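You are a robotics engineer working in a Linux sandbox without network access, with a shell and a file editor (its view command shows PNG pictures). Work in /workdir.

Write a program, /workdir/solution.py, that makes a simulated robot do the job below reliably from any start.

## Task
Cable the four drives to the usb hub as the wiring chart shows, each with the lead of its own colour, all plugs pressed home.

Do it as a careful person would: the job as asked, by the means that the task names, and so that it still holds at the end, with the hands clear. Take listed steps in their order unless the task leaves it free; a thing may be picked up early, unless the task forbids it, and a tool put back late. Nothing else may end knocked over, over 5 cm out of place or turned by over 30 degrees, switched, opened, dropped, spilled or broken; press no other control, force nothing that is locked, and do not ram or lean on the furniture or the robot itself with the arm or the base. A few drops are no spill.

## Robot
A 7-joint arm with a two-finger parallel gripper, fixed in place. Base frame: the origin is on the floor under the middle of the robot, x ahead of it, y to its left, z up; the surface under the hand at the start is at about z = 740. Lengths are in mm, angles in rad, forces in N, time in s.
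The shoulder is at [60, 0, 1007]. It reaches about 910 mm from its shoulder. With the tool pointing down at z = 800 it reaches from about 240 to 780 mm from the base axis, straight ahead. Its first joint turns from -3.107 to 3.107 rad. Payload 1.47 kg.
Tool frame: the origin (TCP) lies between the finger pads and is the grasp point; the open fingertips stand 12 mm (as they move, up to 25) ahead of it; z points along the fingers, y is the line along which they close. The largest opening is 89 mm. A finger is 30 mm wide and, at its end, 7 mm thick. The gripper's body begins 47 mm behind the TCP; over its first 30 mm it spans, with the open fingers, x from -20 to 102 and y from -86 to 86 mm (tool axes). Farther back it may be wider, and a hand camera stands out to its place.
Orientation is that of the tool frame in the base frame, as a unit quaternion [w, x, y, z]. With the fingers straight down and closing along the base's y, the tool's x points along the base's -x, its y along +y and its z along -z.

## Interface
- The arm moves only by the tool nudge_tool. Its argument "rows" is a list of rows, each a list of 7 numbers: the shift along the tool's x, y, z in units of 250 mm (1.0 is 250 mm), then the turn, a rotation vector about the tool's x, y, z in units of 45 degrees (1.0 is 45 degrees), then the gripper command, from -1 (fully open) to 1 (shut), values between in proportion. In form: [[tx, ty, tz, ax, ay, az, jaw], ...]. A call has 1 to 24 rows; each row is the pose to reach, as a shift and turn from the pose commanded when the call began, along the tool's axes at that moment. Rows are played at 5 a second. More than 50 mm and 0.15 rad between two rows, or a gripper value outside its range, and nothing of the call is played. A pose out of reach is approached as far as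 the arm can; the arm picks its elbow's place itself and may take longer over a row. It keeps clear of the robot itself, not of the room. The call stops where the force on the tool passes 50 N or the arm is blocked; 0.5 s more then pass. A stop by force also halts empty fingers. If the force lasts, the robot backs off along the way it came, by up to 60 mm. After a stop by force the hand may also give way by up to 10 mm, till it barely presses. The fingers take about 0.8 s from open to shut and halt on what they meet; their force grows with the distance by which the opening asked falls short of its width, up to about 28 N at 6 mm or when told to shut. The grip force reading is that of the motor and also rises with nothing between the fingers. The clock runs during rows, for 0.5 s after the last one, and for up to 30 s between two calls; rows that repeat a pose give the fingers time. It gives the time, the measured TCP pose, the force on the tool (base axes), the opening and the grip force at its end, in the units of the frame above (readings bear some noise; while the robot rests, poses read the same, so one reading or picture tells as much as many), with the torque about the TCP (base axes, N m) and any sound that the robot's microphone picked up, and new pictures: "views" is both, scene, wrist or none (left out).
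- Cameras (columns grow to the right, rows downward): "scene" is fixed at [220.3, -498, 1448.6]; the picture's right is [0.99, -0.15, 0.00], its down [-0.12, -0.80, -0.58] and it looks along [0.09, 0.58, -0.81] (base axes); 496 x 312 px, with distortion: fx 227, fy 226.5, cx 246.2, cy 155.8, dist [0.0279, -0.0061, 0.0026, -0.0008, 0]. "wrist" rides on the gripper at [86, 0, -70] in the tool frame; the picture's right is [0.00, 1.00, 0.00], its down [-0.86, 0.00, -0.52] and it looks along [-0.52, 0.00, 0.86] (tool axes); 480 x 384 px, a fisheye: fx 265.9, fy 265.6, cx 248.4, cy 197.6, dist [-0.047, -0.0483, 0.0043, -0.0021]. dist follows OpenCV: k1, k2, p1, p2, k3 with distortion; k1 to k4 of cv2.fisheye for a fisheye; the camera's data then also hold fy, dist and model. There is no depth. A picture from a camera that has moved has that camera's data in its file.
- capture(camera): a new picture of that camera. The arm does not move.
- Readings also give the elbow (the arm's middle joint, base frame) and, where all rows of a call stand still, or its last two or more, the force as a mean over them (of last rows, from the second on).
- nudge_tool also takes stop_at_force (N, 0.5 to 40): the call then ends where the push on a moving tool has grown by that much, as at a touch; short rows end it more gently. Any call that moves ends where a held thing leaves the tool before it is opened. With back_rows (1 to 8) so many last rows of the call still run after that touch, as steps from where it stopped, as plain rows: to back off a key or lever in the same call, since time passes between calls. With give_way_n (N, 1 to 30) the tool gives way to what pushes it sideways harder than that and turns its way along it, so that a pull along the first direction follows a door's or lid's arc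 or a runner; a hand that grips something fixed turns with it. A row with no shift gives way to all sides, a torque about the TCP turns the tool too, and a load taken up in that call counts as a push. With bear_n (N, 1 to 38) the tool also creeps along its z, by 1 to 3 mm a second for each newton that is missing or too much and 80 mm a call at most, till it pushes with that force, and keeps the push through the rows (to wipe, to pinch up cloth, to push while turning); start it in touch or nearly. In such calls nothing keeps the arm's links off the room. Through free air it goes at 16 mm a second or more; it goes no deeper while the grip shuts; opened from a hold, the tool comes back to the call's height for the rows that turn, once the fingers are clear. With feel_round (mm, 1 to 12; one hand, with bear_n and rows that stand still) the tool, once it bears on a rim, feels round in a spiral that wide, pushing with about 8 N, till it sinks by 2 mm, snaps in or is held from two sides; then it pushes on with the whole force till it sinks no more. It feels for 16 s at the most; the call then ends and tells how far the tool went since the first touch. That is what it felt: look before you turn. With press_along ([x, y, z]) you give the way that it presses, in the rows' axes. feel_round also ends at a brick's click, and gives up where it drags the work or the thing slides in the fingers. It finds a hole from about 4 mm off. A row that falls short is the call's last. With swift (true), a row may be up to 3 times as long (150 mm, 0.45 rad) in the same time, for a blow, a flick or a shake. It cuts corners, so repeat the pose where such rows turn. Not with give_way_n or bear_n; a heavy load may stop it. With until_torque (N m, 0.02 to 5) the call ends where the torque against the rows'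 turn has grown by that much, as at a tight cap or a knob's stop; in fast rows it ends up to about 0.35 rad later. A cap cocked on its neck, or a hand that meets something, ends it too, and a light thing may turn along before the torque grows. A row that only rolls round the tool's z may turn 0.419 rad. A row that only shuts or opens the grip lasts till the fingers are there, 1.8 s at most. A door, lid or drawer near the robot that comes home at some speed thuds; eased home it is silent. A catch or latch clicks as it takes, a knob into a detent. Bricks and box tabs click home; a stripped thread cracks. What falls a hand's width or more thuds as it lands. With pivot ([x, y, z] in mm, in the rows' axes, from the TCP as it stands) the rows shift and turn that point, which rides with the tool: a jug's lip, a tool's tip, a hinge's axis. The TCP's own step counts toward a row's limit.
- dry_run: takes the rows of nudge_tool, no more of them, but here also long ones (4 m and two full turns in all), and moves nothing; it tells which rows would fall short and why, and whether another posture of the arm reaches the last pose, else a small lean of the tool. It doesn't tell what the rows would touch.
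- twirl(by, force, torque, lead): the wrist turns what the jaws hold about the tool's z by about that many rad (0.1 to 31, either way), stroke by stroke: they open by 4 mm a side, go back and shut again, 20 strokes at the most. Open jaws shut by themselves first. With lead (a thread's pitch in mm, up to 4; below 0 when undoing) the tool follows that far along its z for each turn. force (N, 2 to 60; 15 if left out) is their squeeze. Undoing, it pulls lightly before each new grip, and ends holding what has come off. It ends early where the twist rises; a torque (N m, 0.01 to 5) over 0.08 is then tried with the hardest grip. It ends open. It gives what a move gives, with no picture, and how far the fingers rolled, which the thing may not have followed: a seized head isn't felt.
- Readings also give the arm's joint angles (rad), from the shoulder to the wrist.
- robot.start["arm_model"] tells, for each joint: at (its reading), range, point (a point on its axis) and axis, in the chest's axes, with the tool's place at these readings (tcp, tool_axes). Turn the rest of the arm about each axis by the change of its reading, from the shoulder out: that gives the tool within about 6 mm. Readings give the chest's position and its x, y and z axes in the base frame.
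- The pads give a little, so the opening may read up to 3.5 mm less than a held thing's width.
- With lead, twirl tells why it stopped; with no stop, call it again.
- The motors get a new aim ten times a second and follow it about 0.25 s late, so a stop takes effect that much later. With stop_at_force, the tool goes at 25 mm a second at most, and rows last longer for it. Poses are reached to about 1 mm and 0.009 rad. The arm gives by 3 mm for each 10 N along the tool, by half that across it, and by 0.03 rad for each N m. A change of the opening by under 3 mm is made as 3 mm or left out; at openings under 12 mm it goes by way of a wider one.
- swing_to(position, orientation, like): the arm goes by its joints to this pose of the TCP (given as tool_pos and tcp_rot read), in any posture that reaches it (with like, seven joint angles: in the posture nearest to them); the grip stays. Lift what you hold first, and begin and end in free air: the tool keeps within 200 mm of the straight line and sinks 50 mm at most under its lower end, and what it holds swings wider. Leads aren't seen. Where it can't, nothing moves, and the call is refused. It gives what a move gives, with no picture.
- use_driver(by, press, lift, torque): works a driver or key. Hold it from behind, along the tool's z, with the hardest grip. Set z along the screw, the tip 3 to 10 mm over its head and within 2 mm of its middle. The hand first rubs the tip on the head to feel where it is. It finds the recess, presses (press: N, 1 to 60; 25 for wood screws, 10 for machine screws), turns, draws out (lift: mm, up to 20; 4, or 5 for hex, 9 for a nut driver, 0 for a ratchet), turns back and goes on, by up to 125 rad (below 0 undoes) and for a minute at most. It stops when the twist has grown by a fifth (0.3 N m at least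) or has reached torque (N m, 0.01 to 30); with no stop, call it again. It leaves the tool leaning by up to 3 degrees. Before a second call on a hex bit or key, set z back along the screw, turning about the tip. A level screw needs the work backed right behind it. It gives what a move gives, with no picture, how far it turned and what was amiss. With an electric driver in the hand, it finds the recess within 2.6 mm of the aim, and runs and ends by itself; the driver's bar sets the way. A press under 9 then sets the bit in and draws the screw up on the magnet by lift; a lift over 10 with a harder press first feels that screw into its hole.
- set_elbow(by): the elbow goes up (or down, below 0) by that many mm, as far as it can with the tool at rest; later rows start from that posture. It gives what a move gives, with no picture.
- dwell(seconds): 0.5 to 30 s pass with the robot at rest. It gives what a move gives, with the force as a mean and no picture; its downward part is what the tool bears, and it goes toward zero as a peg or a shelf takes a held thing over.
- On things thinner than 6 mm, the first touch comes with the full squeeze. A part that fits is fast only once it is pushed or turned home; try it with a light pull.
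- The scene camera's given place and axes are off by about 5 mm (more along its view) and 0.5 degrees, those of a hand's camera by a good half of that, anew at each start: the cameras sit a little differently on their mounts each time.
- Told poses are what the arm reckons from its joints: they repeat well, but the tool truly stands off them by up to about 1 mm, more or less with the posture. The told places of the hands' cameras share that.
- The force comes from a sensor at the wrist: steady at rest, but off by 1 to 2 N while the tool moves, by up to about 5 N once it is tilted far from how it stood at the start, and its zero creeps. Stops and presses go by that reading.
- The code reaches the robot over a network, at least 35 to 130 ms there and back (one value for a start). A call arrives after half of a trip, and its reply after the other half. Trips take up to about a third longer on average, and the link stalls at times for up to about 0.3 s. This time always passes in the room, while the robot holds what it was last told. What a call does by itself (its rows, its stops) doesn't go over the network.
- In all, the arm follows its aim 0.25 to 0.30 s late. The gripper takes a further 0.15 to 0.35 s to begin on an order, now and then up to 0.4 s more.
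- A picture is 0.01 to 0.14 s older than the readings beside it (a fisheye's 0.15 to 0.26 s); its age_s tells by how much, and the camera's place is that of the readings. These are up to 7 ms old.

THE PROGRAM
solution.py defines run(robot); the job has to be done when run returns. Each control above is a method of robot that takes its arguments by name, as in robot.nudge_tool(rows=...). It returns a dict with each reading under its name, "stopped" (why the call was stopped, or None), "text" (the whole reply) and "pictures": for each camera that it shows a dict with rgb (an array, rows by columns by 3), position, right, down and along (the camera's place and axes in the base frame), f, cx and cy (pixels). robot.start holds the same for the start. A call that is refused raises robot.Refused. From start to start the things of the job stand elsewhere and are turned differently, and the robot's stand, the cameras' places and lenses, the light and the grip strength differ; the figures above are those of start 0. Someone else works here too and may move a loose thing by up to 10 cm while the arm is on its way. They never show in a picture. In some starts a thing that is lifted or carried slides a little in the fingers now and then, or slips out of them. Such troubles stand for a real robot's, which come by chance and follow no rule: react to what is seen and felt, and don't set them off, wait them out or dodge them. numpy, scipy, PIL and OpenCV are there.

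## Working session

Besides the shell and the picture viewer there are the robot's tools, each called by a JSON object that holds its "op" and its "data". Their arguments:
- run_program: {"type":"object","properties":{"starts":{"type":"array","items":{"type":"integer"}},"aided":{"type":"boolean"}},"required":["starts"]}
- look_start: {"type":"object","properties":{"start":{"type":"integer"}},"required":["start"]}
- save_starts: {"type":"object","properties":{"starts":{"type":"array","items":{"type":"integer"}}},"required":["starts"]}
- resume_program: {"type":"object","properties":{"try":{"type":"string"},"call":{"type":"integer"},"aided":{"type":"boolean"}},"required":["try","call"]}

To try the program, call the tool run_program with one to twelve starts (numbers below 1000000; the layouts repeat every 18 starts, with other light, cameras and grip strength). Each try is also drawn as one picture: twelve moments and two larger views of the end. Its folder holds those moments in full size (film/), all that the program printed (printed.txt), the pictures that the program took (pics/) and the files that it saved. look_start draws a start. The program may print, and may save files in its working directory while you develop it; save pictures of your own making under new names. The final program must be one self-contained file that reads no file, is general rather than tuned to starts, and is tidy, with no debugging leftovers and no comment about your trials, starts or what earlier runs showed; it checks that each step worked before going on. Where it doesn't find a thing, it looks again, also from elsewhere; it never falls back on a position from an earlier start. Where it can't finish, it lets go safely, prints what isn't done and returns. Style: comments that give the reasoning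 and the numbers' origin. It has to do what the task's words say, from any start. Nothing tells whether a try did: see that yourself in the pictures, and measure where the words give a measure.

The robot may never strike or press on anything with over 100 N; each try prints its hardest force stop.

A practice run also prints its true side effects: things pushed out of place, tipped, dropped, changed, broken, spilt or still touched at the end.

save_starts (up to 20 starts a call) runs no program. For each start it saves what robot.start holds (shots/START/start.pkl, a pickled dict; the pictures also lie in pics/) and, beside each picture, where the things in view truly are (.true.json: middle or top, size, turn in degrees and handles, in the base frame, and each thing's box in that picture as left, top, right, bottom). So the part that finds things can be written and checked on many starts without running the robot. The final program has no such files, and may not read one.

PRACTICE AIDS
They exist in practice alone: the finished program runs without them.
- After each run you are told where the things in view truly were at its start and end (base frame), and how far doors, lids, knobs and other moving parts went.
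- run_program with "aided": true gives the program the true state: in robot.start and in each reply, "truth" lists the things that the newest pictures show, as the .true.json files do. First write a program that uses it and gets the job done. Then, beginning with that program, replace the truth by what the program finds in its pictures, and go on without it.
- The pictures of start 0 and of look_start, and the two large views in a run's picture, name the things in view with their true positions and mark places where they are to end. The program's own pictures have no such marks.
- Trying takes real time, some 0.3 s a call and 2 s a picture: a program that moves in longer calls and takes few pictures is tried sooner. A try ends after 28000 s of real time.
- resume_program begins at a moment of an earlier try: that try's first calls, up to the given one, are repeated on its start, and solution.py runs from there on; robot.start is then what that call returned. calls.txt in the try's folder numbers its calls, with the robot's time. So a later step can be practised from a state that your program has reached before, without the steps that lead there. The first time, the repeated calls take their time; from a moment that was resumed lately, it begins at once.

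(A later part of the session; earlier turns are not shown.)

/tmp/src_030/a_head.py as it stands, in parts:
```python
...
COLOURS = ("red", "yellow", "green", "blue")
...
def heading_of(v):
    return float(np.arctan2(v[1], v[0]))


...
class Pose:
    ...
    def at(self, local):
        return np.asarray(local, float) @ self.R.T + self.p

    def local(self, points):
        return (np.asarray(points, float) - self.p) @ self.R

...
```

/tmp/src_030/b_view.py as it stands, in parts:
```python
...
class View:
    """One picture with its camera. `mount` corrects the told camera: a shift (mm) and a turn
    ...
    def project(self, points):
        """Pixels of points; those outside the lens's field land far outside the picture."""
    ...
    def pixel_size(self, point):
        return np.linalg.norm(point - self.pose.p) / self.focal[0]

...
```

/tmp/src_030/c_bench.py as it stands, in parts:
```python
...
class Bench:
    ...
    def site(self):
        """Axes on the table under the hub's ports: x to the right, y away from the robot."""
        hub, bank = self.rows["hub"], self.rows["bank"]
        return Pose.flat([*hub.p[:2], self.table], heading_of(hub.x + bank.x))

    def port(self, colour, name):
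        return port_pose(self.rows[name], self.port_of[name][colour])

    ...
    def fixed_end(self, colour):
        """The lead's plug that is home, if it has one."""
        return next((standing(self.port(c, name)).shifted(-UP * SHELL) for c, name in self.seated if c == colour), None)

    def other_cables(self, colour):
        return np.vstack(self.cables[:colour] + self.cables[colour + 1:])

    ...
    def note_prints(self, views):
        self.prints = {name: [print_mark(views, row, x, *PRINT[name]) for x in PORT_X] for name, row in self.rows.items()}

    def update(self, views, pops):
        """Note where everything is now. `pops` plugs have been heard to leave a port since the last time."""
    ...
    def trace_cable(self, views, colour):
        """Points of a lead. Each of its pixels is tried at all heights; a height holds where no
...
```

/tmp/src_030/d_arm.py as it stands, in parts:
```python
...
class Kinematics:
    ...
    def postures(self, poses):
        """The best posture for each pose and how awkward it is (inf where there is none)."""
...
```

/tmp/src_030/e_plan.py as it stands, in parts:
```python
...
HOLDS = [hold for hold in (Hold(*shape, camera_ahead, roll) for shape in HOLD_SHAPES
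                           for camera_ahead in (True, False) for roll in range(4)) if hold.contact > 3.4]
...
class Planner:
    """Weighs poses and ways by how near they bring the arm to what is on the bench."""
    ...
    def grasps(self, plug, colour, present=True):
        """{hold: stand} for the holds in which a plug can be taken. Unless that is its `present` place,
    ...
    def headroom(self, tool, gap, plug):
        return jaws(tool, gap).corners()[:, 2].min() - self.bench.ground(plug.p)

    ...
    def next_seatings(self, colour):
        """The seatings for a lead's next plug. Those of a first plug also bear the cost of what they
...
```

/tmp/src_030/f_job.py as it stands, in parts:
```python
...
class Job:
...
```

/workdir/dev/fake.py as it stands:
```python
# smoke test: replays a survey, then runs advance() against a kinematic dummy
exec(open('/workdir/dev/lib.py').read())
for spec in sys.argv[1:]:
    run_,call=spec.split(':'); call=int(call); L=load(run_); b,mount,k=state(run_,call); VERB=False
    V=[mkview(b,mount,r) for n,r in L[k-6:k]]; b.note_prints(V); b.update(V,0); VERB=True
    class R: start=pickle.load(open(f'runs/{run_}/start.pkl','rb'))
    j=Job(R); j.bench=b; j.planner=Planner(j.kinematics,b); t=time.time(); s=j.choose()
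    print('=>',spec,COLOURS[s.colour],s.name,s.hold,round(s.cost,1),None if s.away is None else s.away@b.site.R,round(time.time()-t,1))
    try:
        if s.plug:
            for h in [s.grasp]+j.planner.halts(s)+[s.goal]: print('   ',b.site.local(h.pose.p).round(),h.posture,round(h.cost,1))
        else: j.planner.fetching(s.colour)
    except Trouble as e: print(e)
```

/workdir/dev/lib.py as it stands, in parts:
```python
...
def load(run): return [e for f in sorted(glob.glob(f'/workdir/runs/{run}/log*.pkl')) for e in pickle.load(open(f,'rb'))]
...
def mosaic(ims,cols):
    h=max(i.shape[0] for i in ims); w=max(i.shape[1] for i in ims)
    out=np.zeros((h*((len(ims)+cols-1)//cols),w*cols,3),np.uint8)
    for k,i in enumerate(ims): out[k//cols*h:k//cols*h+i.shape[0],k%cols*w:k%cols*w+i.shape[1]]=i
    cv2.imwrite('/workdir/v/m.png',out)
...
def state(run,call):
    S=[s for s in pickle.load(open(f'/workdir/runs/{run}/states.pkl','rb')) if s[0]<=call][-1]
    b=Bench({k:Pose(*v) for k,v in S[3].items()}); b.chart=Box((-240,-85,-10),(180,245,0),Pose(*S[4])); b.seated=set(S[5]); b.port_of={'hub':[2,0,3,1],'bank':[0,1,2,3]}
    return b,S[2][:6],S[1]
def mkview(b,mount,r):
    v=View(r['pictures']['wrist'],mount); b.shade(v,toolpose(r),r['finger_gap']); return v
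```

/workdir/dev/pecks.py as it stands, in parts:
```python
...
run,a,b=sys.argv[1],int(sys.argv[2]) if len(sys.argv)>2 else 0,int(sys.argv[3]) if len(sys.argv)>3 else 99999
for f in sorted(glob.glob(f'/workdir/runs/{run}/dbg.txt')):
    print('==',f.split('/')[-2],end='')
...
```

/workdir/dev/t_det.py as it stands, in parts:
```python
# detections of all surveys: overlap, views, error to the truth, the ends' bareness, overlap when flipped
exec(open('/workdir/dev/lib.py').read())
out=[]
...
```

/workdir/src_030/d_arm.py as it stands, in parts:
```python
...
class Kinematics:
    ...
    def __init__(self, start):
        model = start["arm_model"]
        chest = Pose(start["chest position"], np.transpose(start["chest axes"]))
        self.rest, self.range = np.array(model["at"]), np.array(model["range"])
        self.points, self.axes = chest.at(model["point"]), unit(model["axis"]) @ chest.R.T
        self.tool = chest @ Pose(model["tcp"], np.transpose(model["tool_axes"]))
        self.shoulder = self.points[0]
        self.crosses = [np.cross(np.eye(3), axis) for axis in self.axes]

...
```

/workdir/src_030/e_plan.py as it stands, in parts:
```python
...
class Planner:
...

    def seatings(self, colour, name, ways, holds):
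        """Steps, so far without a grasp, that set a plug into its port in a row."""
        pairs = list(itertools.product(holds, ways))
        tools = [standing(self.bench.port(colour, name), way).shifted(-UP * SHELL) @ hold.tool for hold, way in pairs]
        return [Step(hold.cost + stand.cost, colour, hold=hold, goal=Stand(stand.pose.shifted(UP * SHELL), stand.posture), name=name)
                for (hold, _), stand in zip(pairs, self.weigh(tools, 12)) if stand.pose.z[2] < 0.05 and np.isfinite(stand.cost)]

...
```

View /workdir/v/m.png

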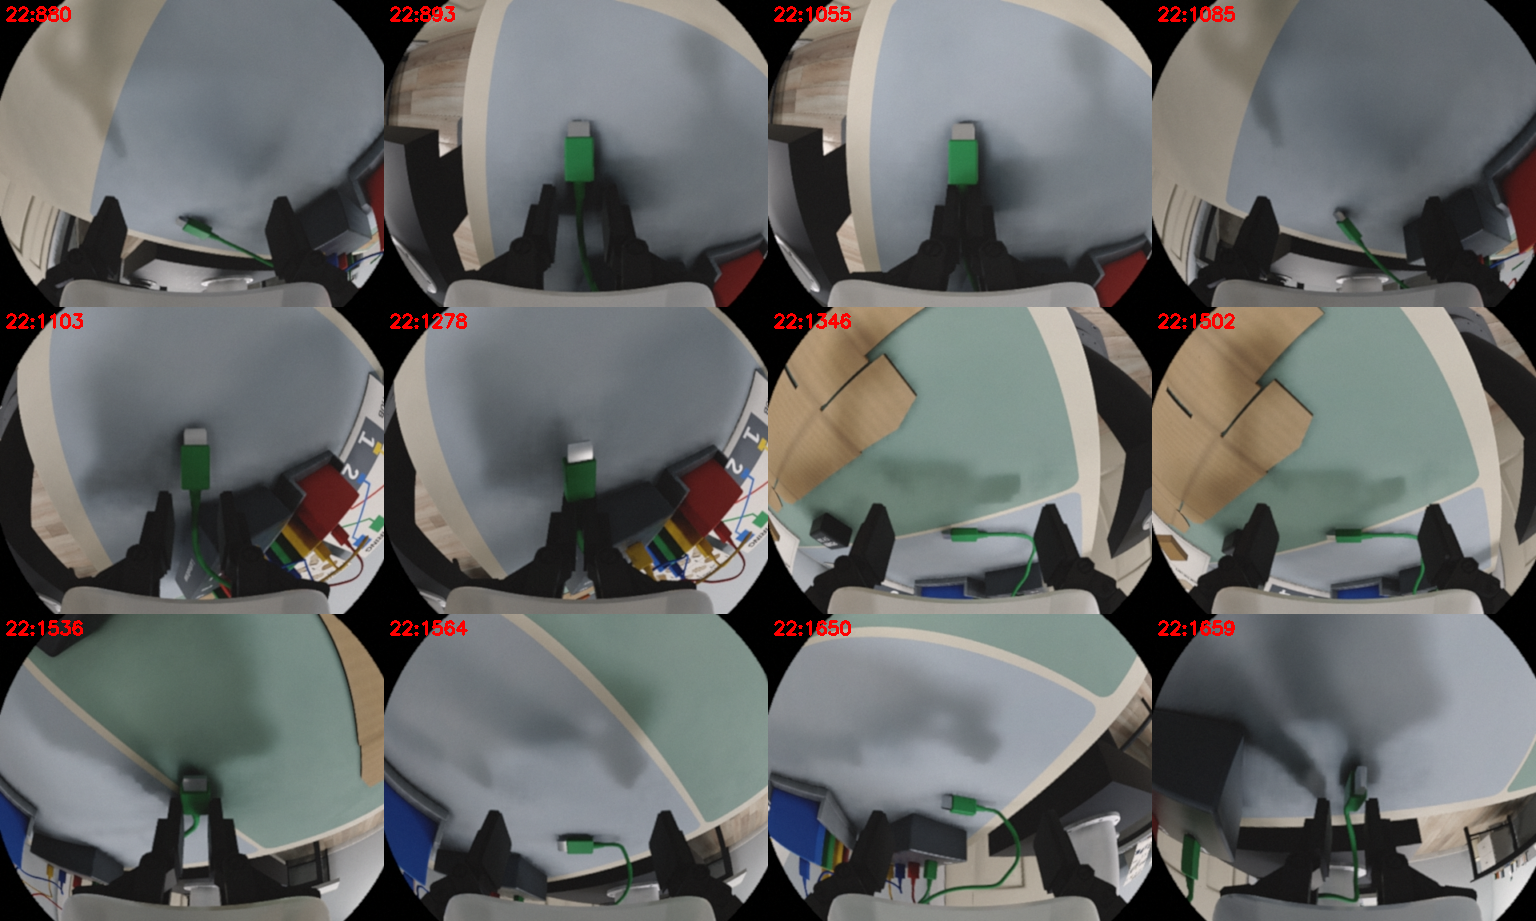

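```bash
cd /workdir; export OMP_NUM_THREADS=1; cat > dev/zoom.py <<'EOF'
# zoom.py RUN:call:x,y,z ... : the six survey views round a site point
exec(open('/workdir/dev/lib.py').read())
ims=[]; cache={}
for spec in sys.argv[2:]:
    run,call,p=spec.split(':'); run=run if 'start' in run else run.replace('_','_start')
    L=cache.get(run) or load(run); cache[run]=L; b,mount,k=state(run,int(call)); p=b.site.at([float(v) for v in p.split(',')])
    for n,r in L[k-6:k]:
        v=View(r['pictures']['wrist'],mount); px=v.project(p); s=v.pixel_size(p)*250/float(sys.argv[1])
        M=np.float32([[s,0,125-s*px[0]],[0,s,125-s*px[1]]])
        im=cv2.warpAffine(np.ascontiguousarray(v.rgb[:,:,::-1]),M,(250,250),flags=cv2.INTER_CUBIC); cv2.putText(im,n,(5,20),0,0.6,(0,0,255),2); ims.append(im)
mosaic(ims,6)
EOF
python3 dev/zoom.py 160 030_22:223:21,108,90 030_22:503:21,108,90 030_22:713:21,108,90 030_22:870:21,108,90 030_22:1300:21,108,90
```

```text
(no output)
```

View /workdir/v/m.png

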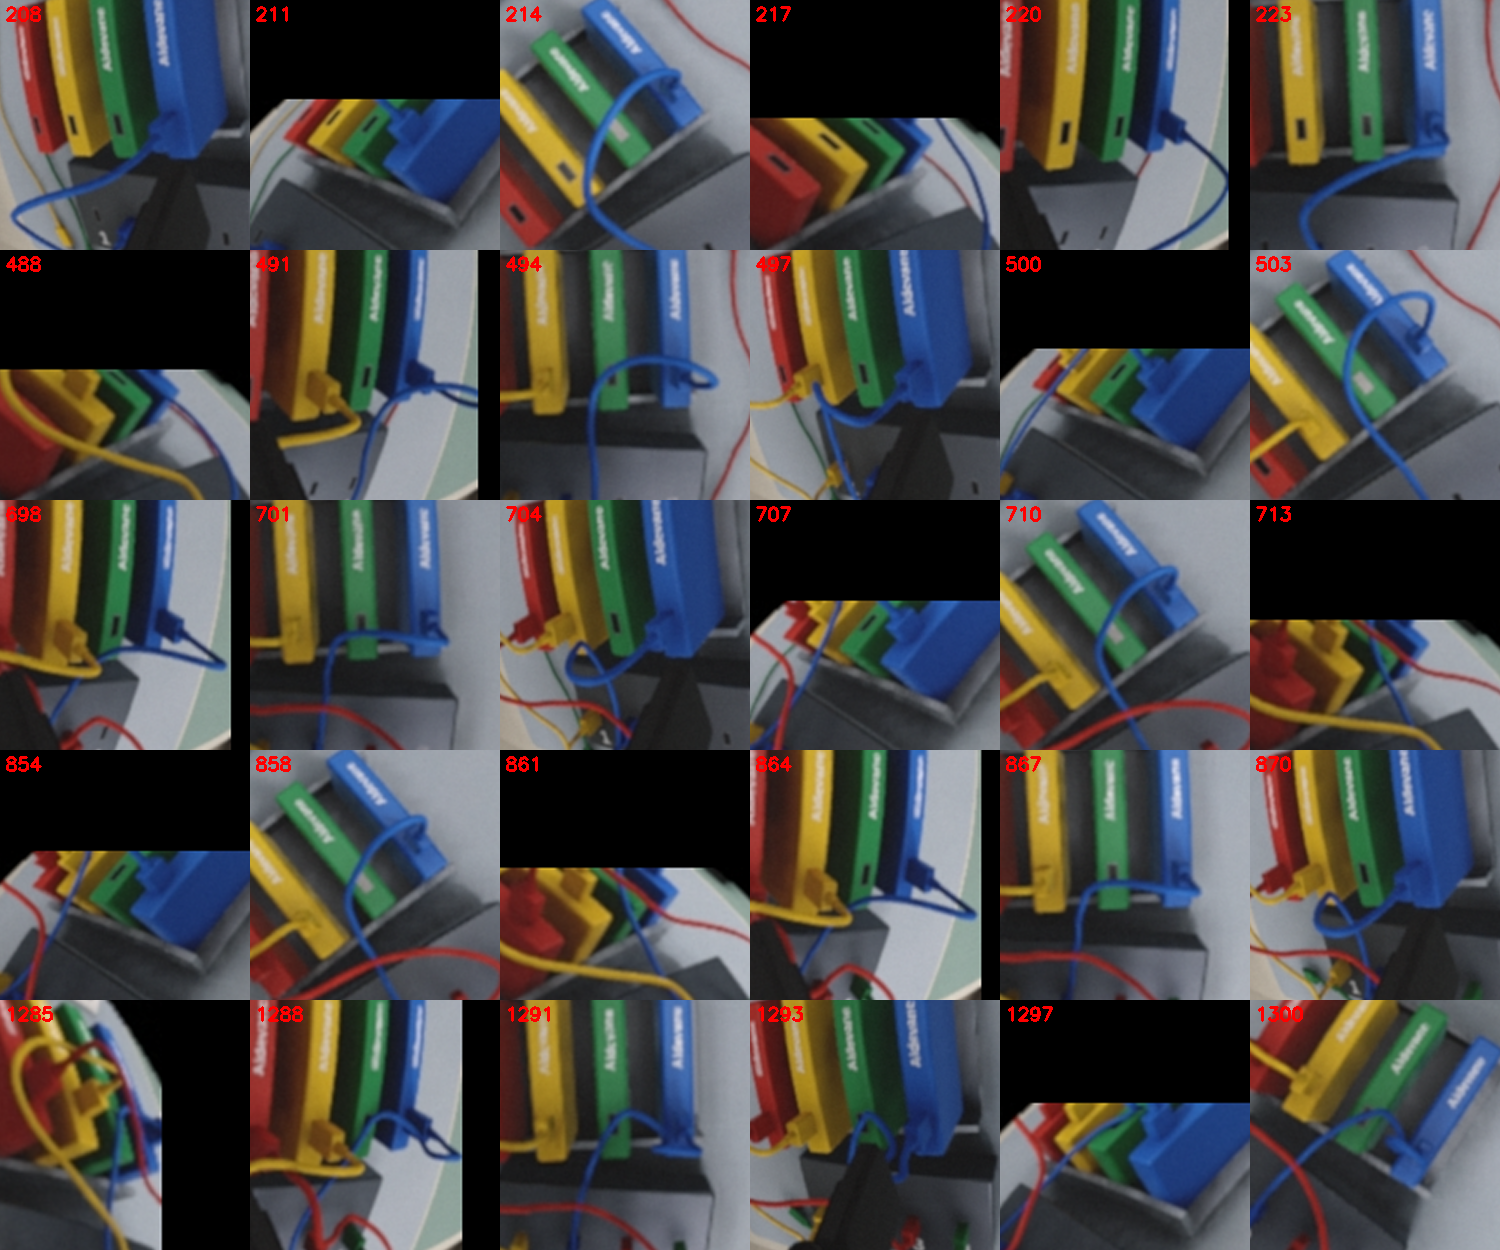

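```bash
cd /workdir; export OMP_NUM_THREADS=1; cat > dev/t_over.py <<'EOF'
exec(open('/workdir/dev/lib.py').read())
import re
for run in sys.argv[1:]:
    L=load(run); lines=open(f'runs/{run}/dbg.txt').read().split('\n')
    for i,l in enumerate(lines):
        w=l.split()
        if len(w)>4 and w[1]=='DO' and w[3] in('hub','bank'):
            rest=[]
            for m in lines[i+1:]:
                if ' DO ' in m: break
                rest.append(m)
            s=[m.split()[3] for m in rest if ' sink ' in m]
            if not s: continue
            b,mount,k=state(run,int(w[0][1:-1]))
            if not b.seated: continue
            c=COLOURS.index(w[2]); V=[mkview(b,mount,r) for n,r in L[k-6:k]]
            b.cables=[b.trace_cable(V,o) if o!=c and b.fixed_end(o) else np.zeros((0,3)) for o in range(4)]
            P=b.port(c,w[3]).local(b.other_cables(c)); P=P[P[:,2]>-3]
            if not len(P): continue
            d=np.linalg.norm(np.maximum(np.abs(P[:,:2])-[2.25,6],0),axis=1); j=np.argsort(d)[min(2,len(d)-1)]
            if d[j]<20: print(run,w[0],w[2],w[3],w[4],w[-1],'clear',round(d[j],1),P[j].round(),'first sink',s[0],'presses',len(s),flush=True)
EOF
(timeout 550 python3 dev/t_over.py 030_start{22,20,21,25,27,28,31} > /tmp/oA & timeout 550 python3 dev/t_over.py 030_start35 029_start{1,8,10,12,14,15} > /tmp/oB; wait); cat /tmp/oA /tmp/oB
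```

```text
030_start22 [330] yellow bank N45/21a0 1 clear 16.5 [ 12. -19.  94.] first sink 2.3 presses 5
030_start22 [628] red bank N0/4a0 -1 clear 0.0 [-1.  2. 67.] first sink 0.6 presses 9
030_start22 [802] green hub N52/4a0 1 clear 16.2 [-17.  12.  72.] first sink 2.2 presses 2
030_start22 [880] green bank N30/18a0 1 clear 0.0 [ 2.  3. 54.] first sink -1.9 presses 46
030_start22 [1085] green bank N22/15a0 1 clear 4.6 [7. 6. 4.] first sink -1.6 presses 58
030_start20 [194] yellow bank N52/4a0 1 clear 19.9 [ 12. -24.  94.] first sink 2.8 presses 3
030_start20 [365] red hub N58/4a0 -1 clear 14.9 [-13.  16.  59.] first sink 1.4 presses 3
030_start20 [444] red bank N52/4a0 -1 clear 0.0 [-0.  6. 60.] first sink 0.2 presses 4
030_start20 [609] green hub N52/4a0 1 clear 8.0 [-8. 11. 74.] first sink 3.4 presses 2
030_start20 [688] green bank N30/18a0 1 clear 5.6 [  4. -11.  24.] first sink 2.5 presses 2
030_start21 [194] yellow bank N52/4a0 1 clear 17.1 [ 12. -20.  97.] first sink 3.4 presses 2
030_start21 [437] green bank N38/20a0 -1 clear 4.5 [ 6. -8. 17.] first sink 1.8 presses 5
030_start21 [630] red bank N58/8a0 -1 clear 5.5 [ 2. 12. 67.] first sink 0.1 presses 3
030_start25 [460] red bank N0/4a0 -1 clear 3.5 [ 3.  9. 72.] first sink -1.1 presses 3
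030_start25 [830] green hub N58/4a0 -1 clear 12.6 [-9. 16. 69.] first sink 3.3 presses 2
030_start27 [529] red bank N52/4a0 -1 clear 4.2 [ 3. 10. 60.] first sink 3.2 presses 2
030_start27 [631] green hub N45/4a0 1 clear 15.9 [-12.  19.  66.] first sink 2.5 presses 2
030_start27 [699] green bank N30/18a0 1 clear 0.0 [ 2. -0. 64.] first sink 1.9 presses 3
030_start28 [203] yellow bank N52/4a0 1 clear 12.2 [  9. -16.  92.] first sink 3.9 presses 2
030_start28 [370] red hub N58/4a0 -1 clear 13.6 [-13.  15.  62.] first sink 2.6 presses 3
030_start28 [447] red bank N52/4a0 -1 clear 4.4 [ 2. 10. 60.] first sink 0.4 presses 4
030_start28 [557] green hub N52/4a0 1 clear 19.1 [-19.  16.  62.] first sink 3.7 presses 2
030_start28 [630] green bank N38/20a0 1 clear 7.7 [  2. -14.  37.] first sink 3.5 presses 2
030_start31 [205] green bank N58/4a0 -1 clear 4.6 [ -5. -10.  82.] first sink 2.5 presses 3
030_start31 [457] blue bank N45/4a0 1 clear 8.0 [ 4. 14. 30.] first sink 0.2 presses 3
030_start35 [389] red hub N58/4a0 -1 clear 18.2 [-19.  13.  66.] first sink 3.3 presses 2
030_start35 [465] red bank N52/4a0 -1 clear 0.8 [ 2.  7. 64.] first sink 3.1 presses 2
030_start35 [573] green hub N45/4a0 1 clear 8.6 [-9. 11. 66.] first sink 0.5 presses 3
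030_start35 [711] green bank N52/4a0 1 clear 11.7 [  8. -16.  24.] first sink 2.8 presses 2
029_start1 [204] yellow bank N52/4a0 1 clear 15.0 [ 15. -13. 100.] first sink 0.8 presses 3
029_start1 [584] green bank N22/15a0 1 clear 0.0 [-1. -6. 50.] first sink 2.4 presses 3
029_start1 [688] red hub N52/4a0 -1 clear 12.3 [ -7. -17.  66.] first sink 0.8 presses 5
029_start1 [892] red bank N58/8a0 1 clear 5.2 [-3. 11. 37.] first sink 1.3 presses 2
029_start8 [441] yellow bank N52/4a0 1 clear 9.2 [  8. -13.  82.] first sink 0.0 presses 25
029_start8 [771] green bank N38/20a0 1 clear 7.2 [ 9. -9.  4.] first sink 2.0 presses 7
029_start8 [886] red hub N58/4a0 -1 clear 16.9 [-14.  18.  62.] first sink 2.7 presses 3
029_start8 [961] red bank N58/8a0 -1 clear 2.5 [ 4.  8. 54.] first sink 1.6 presses 3
029_start10 [202] yellow bank N52/4a0 1 clear 14.0 [ 11. -17.  94.] first sink 0.3 presses 3
029_start10 [494] red hub N58/4a0 -1 clear 18.0 [-17.  16.  62.] first sink 0.5 presses 14
029_start10 [713] red bank B40/4a0 -1 clear 0.0 [ 1. -0. 34.] first sink -2.1 presses 24
029_start12 [385] red hub N58/4a0 -1 clear 13.2 [-13.  13.  64.] first sink 1.7 presses 2
029_start12 [463] red bank N52/4a0 -1 clear 0.0 [ 0.  5. 62.] first sink 0.2 presses 16
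029_start12 [626] green hub N45/4a0 1 clear 9.3 [-10.  11.  72.] first sink 3.7 presses 2
029_start12 [710] green bank N30/18a0 1 clear 7.5 [  9. -10.  17.] first sink 2.8 presses 2
029_start14 [332] yellow bank N52/4a0 1 clear 19.0 [ 17. -18.  97.] first sink 0.4 presses 4
029_start14 [611] red bank N0/4a0 -1 clear 0.0 [ 1.  2. 72.] first sink 0.1 presses 33
029_start14 [907] red bank N15/12a0 -1 clear 1.6 [ 1.  8. 62.] first sink -0.8 presses 7
029_start14 [1282] green bank N30/18a3 1 clear 0.7 [-0. -7. 44.] first sink 2.8 presses 2
029_start15 [194] yellow bank N52/4a0 1 clear 10.1 [  8. -14.  92.] first sink 2.4 presses 2
029_start15 [404] green bank N38/20a0 -1 clear 0.0 [-2.  3. 32.] first sink 1.8 presses 3
029_start15 [580] red bank N52/4a0 -1 clear 2.8 [ 3.  9. 60.] first sink 0.2 presses 4
```

```bash
cd /workdir; export OMP_NUM_THREADS=1; awk '$1>=1516 && $1<=1540' runs/030_start22/trace.txt | cut -c1-190; grep -E '^\[(15[0-3][0-9])\]' runs/030_start22/dbg.txt | cut -c1-200; timeout 300 python3 dev/fake.py 030_start22:1346 030_start22:1306 2>&1 | grep -v -E "plug\?|row |first"
```

```text
1516 nudge t=2482.2 p=[380.8, -200.7, 770.5] F=[-0.3, 1.0, -0.7] T=[-0.08, -0.06, 0.07] gap=27.6 q=[-0.6, 0.3, -0.0, 2.3, 0.1, 0.9, -0.0]  
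1517 nudge t=2483.7 p=[380.9, -200.8, 770.5] F=[-0.1, 0.9, -0.7] T=[-0.06, -0.04, 0.08] gap=16.0 q=[-0.6, 0.3, -0.0, 2.3, 0.1, 0.9, -0.0]  
1518 nudge t=2485.9 p=[383.6, -203.6, 799.6] F=[-0.1, 0.9, -1.1] T=[-0.06, -0.03, 0.07] gap=16.0 q=[-0.6, 0.2, -0.0, 2.2, 0.1, 1.0, -0.0]  
1519 nudge t=2490.0 p=[384.9, -175.7, 876.8] F=[-0.3, 0.6, -1.1] T=[-0.04, -0.05, 0.06] gap=16.0 q=[-0.6, 0.1, 0.0, 2.2, 0.1, 1.2, 0.0]  
1520 nudge t=2494.1 p=[360.0, -94.6, 880.3] F=[-0.2, 0.7, -0.8] T=[-0.07, -0.02, 0.09] gap=16.0 q=[-0.4, -0.1, 0.1, 2.4, 0.0, 1.2, -0.1]  
1521 nudge t=2498.2 p=[333.6, -13.0, 884.4] F=[-0.7, 0.6, -1.3] T=[-0.05, -0.05, 0.09] gap=16.0 q=[-0.3, -0.2, 0.3, 2.5, 0.0, 1.3, -0.2]  
1522 nudge t=2502.2 p=[308.2, 68.3, 887.6] F=[0.0, -0.3, -1.2] T=[-0.04, 0.0, 0.05] gap=16.0 q=[-0.1, -0.2, 0.4, 2.5, 0.0, 1.3, -0.2]  
1523 swing t=2503.6 p=[308.0, 68.3, 887.2] F=[-0.1, -0.5, -1.1] T=[0.0, 0.0, 0.04] gap=16.0 q=[0.3, -0.2, 0.0, 2.5, -0.1, 1.3, -0.1]  
1524 nudge t=2507.6 p=[283.1, 148.3, 890.2] F=[1.7, -5.2, -2.1] T=[-0.07, -0.04, -0.03] gap=16.0 q=[0.5, -0.2, 0.2, 2.4, -0.1, 1.4, -0.2]  
1525 nudge t=2512.5 p=[318.8, 203.6, 829.0] F=[-0.3, -1.8, -0.5] T=[0.1, -0.01, 0.02] gap=16.0 q=[0.6, 0.2, 0.3, 2.3, -0.4, 1.3, -0.3]  stopped in row 6: the force on the tool changed by as 
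1526 nudge t=2516.8 p=[282.9, 148.9, 890.9] F=[-0.4, -0.5, -0.8] T=[0.04, -0.02, 0.04] gap=16.0 q=[0.5, -0.2, 0.2, 2.4, -0.1, 1.4, -0.2]  
1527 nudge t=2519.1 p=[286.4, 152.7, 920.7] F=[-0.1, -0.4, -1.0] T=[0.02, 0.02, 0.03] gap=16.0 q=[0.5, -0.2, 0.2, 2.4, -0.1, 1.5, -0.2]  
1528 nudge t=2523.4 p=[311.9, 68.5, 911.2] F=[-0.4, 0.1, -1.0] T=[0.0, -0.01, 0.07] gap=16.0 q=[0.3, -0.2, 0.0, 2.4, -0.1, 1.4, -0.1]  
1529 nudge t=2527.7 p=[337.1, -16.5, 901.7] F=[-0.2, 0.8, -1.2] T=[-0.07, 0.01, 0.1] gap=16.0 q=[0.1, -0.2, -0.1, 2.4, -0.0, 1.3, -0.1]  
1530 nudge t=2531.8 p=[348.2, -97.7, 875.0] F=[0.1, 0.9, -0.9] T=[-0.07, 0.04, 0.11] gap=16.0 q=[-0.0, -0.1, -0.3, 2.4, -0.1, 1.2, -0.1]  
1531 nudge t=2535.9 p=[359.9, -178.7, 847.7] F=[-0.1, 1.1, -0.8] T=[-0.06, -0.01, 0.09] gap=16.0 q=[-0.1, 0.1, -0.4, 2.3, 0.0, 1.1, -0.2]  
1532 swing t=2537.2 p=[361.1, -179.3, 845.2] F=[-0.4, 1.3, -0.7] T=[-0.09, -0.07, 0.09] gap=16.0 q=[-0.5, 0.1, -0.0, 2.3, 0.0, 1.1, -0.1]  
1533 nudge t=2540.3 p=[384.6, -204.2, 795.1] F=[-0.3, 1.8, -0.8] T=[-0.05, -0.02, 0.08] gap=16.0 q=[-0.5, 0.3, -0.1, 2.2, 0.1, 1.0, -0.0]  
1534 nudge t=2542.9 p=[384.7, -204.2, 772.0] F=[-0.6, 2.0, 0.0] T=[-0.07, -0.08, 0.07] gap=16.0 q=[-0.5, 0.3, -0.1, 2.2, 0.1, 0.9, -0.0]  stopped in row 9: the force on the tool changed by a
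1535 nudge t=2543.7 p=[384.5, -204.0, 773.0] F=[-0.2, 1.8, -0.7] T=[-0.03, -0.01, 0.08] gap=16.0 q=[-0.5, 0.3, -0.1, 2.2, 0.1, 0.9, -0.0]  
1537 nudge t=2545.1 p=[384.5, -203.7, 773.9] F=[-0.4, 0.8, -0.5] T=[-0.05, -0.09, 0.07] gap=22.0 q=[-0.5, 0.3, -0.1, 2.2, 0.1, 0.9, -0.0]  
1538 nudge t=2548.8 p=[401.0, -220.4, 840.0] F=[-0.2, 0.8, -0.8] T=[-0.05, -0.05, 0.07] gap=22.0 q=[-0.5, 0.2, -0.1, 2.1, 0.1, 1.1, -0.0]  
1539 nudge t=2549.6 p=[401.1, -220.3, 839.7] F=[-0.2, 0.9, -0.9] T=[-0.05, -0.04, 0.07] gap=22.0 q=[-0.5, 0.2, -0.1, 2.1, 0.1, 1.1, -0.0]  
1540 nudge t=2555.7 p=[401.3, -219.5, 975.7] F=[-0.1, 0.7, -1.3] T=[-0.01, -0.01, 0.07] gap=22.0 q=[-0.5, 0.1, -0.1, 1.9, 0.1, 1.5, 0.0]  
[1502]   inspected 2 (0.81, 'dip-0 roll3')
[1502] DO green Stage B-20/4a0 direct 4.5 way 0
[1503]   route [[306.0, -11.0, 57.0], [288.0, 8.0, 70.0]] [ 7 13] 18 [50.]
[1507]   close 0.8 dip-0 roll3
[1509]   close 0.77 dip-0 roll3
[1511]   close 0.74 dip-0 roll3
[1513]   touched [-0.1 -0.2 -0.8]
[1515]   close 0.72 dip-0 roll3
[1517]   gripped 16.0 
[1518]   route [[233.0, 17.0, 136.0], [-92.0, -89.0, 150.0]] [ 0 13] 21 [184.]
[1522]   elbow [-0.1 -0.2  0.4  2.5  0.   1.3 -0.2] [ 0.3 -0.2  0.   2.5 -0.1  1.3 -0.1]
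[1525]   PULL [-0.3 -1.8 -0.5] stopped in row 6: the force on the tool changed by as much as was asked; the commanded pose now lies on the row's line, as far along as the tool got [-145.7  -53.1   88.
[1527]   route [[74.0, -32.0, 160.0], [236.0, -7.0, 105.0]] [11 17] 21 [129.]
[1531]   elbow [-0.1  0.1 -0.4  2.3  0.   1.1 -0.2] [-0.5  0.1 -0.   2.3 -0.   1.1 -0.1]
[1535] TROUBLE a move ended early (stopped in row 6: the force on the tool changed by as much as was asked; the commanded pose now lies on the row's line, as far along as the tool got) 
  option green False [250.  19.   4.] None
  option green True [250.  19.   4.] (-9.4, B0/4a0, None)
=> 030_start22:1346 green None B0/4a0 -9.4 None 0.7
    [238.  -4.  26.] [-0.5  0.1 -0.   2.7  0.   0.4 -0. ] 0.5
    [303.  30.  30.] [-0.8  0.3  0.1  2.2  0.2  0.8  0.5] 0.0
  option green False [-159.  -39.    2.] None
  option green True [-159.  -39.    2.] (-9.7, B0/4a0, None)
=> 030_start22:1306 green None B0/4a0 -9.7 None 0.7
    [-142.  -51.   29.] [ 0.7  0.1 -0.   2.6 -0.1  0.7 -0.2] 0.2
    [297.  61.  30.] [-0.7  0.4  0.1  2.1  0.2  0.9  0.5] 0.0
```

```bash
cd /workdir; export OMP_NUM_THREADS=1; cat > dev/t_why.py <<'EOF'
exec(open('/workdir/dev/lib.py').read())
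for spec in sys.argv[1:]:
    run_,call,c=spec.split(':'); c='rygb'.index(c); call=int(call); L=load(run_); b,mount,k=state(run_,call)
    V=[mkview(b,mount,r) for n,r in L[k-6:k]]; b.note_prints(V); b.update(V,0)
    class R: start=pickle.load(open(f'runs/{run_}/start.pkl','rb'))
    j=Job(R); j.bench=b; p=j.planner=Planner(j.kinematics,b); plug=b.plugs[c][0]
    print(spec,b.site.local(plug.p),np.degrees(heading_of(plug.x@b.site.R)),'shoulder',b.site.local(j.kinematics.shoulder))
    print(' grasps',{h:round(s.cost,1) for h,s in p.grasps(plug,c).items()})
    print(' seatings',[(s.hold,round((s.goal.pose@s.hold.plug).z@b.site.x),round(s.cost,1)) for s in p.next_seatings(c) if s.hold.roll==0])
    for h in HOLDS:
        t=plug@h.tool
        if h.roll==0 and h.by_neck and '/4' in h.name:
            q,cost=j.kinematics.postures([t]); print('  ',h,q[0],cost,round(p.headroom(t,h.opening,plug),1))
EOF
python3 dev/t_why.py 030_start22:1346:g 030_start22:1564:g
```

```text
030_start22:1346:g [250.3  19.2   4.5] 62.20046957530216 shoulder [  60.2 -309.5  266.6]
 grasps {B-40/4a0: 0.7, B-40/4b0: 1.3, B-20/4a0: 0.0, B0/4a0: 0.5, B15/4a0: 2.1, N0/4a0: 1.0}
 seatings [(N45/4a0, 1, 2.9), (N45/4a0, -1, 3.2), (N45/4b0, 1, 7.5), (N45/4b0, -1, 7.7), (N52/4a0, 1, 1.9), (N52/4a0, -1, 2.0), (N52/4b0, 1, 7.0), (N52/4b0, -1, 7.1), (N58/4a0, 1, 1.2), (N58/4a0, -1, 1.2), (N58/4b0, 1, 6.8), (N58/4b0, -1, 6.8), (N48/8a0, 1, 1.5), (N48/8a0, -1, 1.7), (N48/8b0, 1, 6.3), (N48/8b0, -1, 6.4), (N58/8a0, 1, 1.1), (N58/8a0, -1, 1.1), (N58/8b0, 1, 6.7), (N58/8b0, -1, 6.7), (N68/8a0, 1, 0.9), (N68/8a0, -1, 0.9), (N68/8b0, 1, 7.4), (N68/8b0, -1, 7.3), (N22/15a0, 1, 1.6), (N22/15b0, 1, 4.3), (N22/15b0, -1, 4.8), (N30/18a0, 1, 1.0), (N30/18a0, -1, 2.0), (N30/18b0, 1, 4.4), (N30/18b0, -1, 4.6), (N38/20a0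, 1, 0.6), (N38/20a0, -1, 1.4), (N38/20b0, 1, 4.7), (N38/20b0, -1, 4.7), (N45/21a0, 1, 0.6), (N45/21a0, -1, 1.2), (N45/21b0, 1, 5.2), (N45/21b0, -1, 5.2), (N60/24a0, 1, 0.8), (N60/24a0, -1, 0.8), (N60/24b0, 1, 6.6), (N60/24b0, -1, 6.6)]
   N0/4a0 [-0.5 -0.  -0.   2.8  0.   0.4 -0. ] [1.] 0.7
   N0/4b0 [-0.6 -0.   0.   2.8  0.   0.4  3.1] [inf] 0.7
   N45/4a0 [-0.5  0.6 -0.1  3.1 -0.1 -1.3 -0. ] [inf] 0.7
   N45/4b0 [-1.2  0.7  0.6  3.1  0.1 -1.3  2.7] [inf] 0.7
   N52/4a0 [-0.6  0.8  0.   3.  -0.1 -1.6 -0.1] [inf] 0.7
   N52/4b0 [-1.1  0.9  0.5  3.  -0.  -1.6  2.7] [inf] 0.7
   N58/4a0 [-0.7  1.   0.1  3.  -0.1 -1.8 -0.2] [inf] 0.7
   N58/4b0 [-1.2  1.1  0.5  3.  -0.2 -1.8  2.5] [inf] 0.7
030_start22:1564:g [166.4  40.6   4.5] 150.94591158148052 shoulder [ 157.  -260.6  266.6]
 grasps {B-40/4b0: 5.2, B-20/4a0: 6.0, B-20/4b0: 6.0, B0/4a0: 5.1, B0/4b0: 5.0, B15/4a0: 4.2, B15/4b0: 4.2, B30/4a0: 4.6, B30/4b0: 4.6, B40/4a0: 4.7, B40/4b0: 5.1, B50/4a0: 4.3, N0/4a0: 5.0, N0/4b0: 5.0, N45/4a0: 4.1, N52/4a0: 3.4, N58/4a0: 2.3}
 seatings [(N45/4a0, 1, 2.9), (N45/4a0, -1, 3.3), (N45/4b0, 1, 7.5), (N45/4b0, -1, 7.7), (N52/4a0, 1, 1.9), (N52/4a0, -1, 2.1), (N52/4b0, 1, 7.0), (N52/4b0, -1, 7.0), (N58/4a0, 1, 1.2), (N58/4a0, -1, 1.2), (N58/4b0, 1, 6.8), (N58/4b0, -1, 6.8), (N48/8a0, 1, 1.5), (N48/8a0, -1, 1.7), (N48/8b0, 1, 6.4), (N48/8b0, -1, 6.4), (N58/8a0, 1, 1.1), (N58/8a0, -1, 1.1), (N58/8b0, 1, 6.7), (N58/8b0, -1, 6.7), (N68/8a0, 1, 0.9), (N68/8a0, -1, 1.0), (N68/8b0, 1, 7.4), (N68/8b0, -1, 7.3), (N22/15a0, 1, 1.6), (N22/15b0, 1, 4.4), (N22/15b0, -1, 5.0), (N30/18a0, 1, 1.0), (N30/18a0, -1, 2.1), (N30/18b0, 1, 4.4), (N30/18b0, -1, 4.6), (N38/20a0, 1, 0.7), (N38/20a0, -1, 1.4), (N38/20b0, 1, 4.7), (N38/20b0, -1, 4.7), (N45/21a0, 1, 0.6), (N45/21a0, -1, 1.2), (N45/21b0, 1, 5.2), (N45/21b0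, -1, 5.2), (N60/24a0, 1, 0.8), (N60/24a0, -1, 0.9), (N60/24b0, 1, 6.6), (N60/24b0, -1, 6.6)]
   N0/4a0 [-0.4 -0.1 -0.   2.9 -0.   0.4 -1.3] [2.1] 0.7
   N0/4b0 [-0.4 -0.1 -0.   2.9 -0.   0.4  1.9] [2.1] 0.7
   N45/4a0 [-0.9  0.  -0.   2.8  1.1  0.9 -2.7] [2.2] 0.7
   N45/4b0 [-0.9  0.  -0.   2.8  1.1  0.9  0.4] [1.6] 0.7
   N52/4a0 [-1.1  0.1  0.1  2.7  1.1  1.  -2.8] [2.3] 0.7
   N52/4b0 [-1.   0.1 -0.   2.7  1.1  1.   0.3] [1.3] 0.7
   N58/4a0 [-1.3  0.2  0.2  2.7  1.1  1.1 -2.9] [2.2] 0.7
   N58/4b0 [-1.1  0.2  0.   2.7  1.1  1.1  0.2] [1.] 0.7
```

```bash
cd /workdir; export OMP_NUM_THREADS=1; grep -h -B1 "was not where" runs/0{28,29,30}*/dbg.txt | grep close | cut -c1-100 | head -20; grep -h " close " runs/0{29,30}*/dbg.txt | awk '$3<0.66' | cut -c1-90 | head -40
```

```text
[2080]   close 0.24 err[-19.  -22.9  36.8] tdip6 dip1 roll-54
[1659]   close 0.47 dip-0 roll87
[1718]   close 0.52 dip0 roll90
[1775]   close 0.53 dip-0 roll89
[1829]   close 0.52 dip-0 roll89
[1883]   close 0.54 dip0 roll88
[1940]   close 0.51 dip-0 roll88
[2017]   close 0.55 dip0 roll90
[2074]   close 0.53 dip-0 roll88
[2130]   close 0.5 dip-0 roll90
[1243]   close 0.62 err[ 0.5 -0.2  2.4] tdip0 dip-2 roll-2
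[2071]   close 0.62 err[ 5.3 -0.1 -0.3] tdip6 dip23 roll-44
[2073]   close 0.64 err[3.4 1.4 0.1] tdip6 dip23 roll-44
[2080]   close 0.24 err[-19.  -22.9  36.8] tdip6 dip1 roll-54
[864]   close 0.61 err[-4.5  0.1 -0.1] tdip0 dip-0 roll87
[868]   close 0.58 err[-4.3 -0.2 -0.1] tdip0 dip-0 roll87
[1655]   close 0.59 dip-0 roll87
[1657]   close 0.63 dip-0 roll87
[1659]   close 0.47 dip-0 roll87
[1718]   close 0.52 dip0 roll90
[1775]   close 0.53 dip-0 roll89
[1829]   close 0.52 dip-0 roll89
[1883]   close 0.54 dip0 roll88
[1940]   close 0.51 dip-0 roll88
[2017]   close 0.55 dip0 roll90
[2074]   close 0.53 dip-0 roll88
[2130]   close 0.5 dip-0 roll90
[220]   close 0.65 dip23 roll47
[225]   close 0.55 dip23 roll47
```

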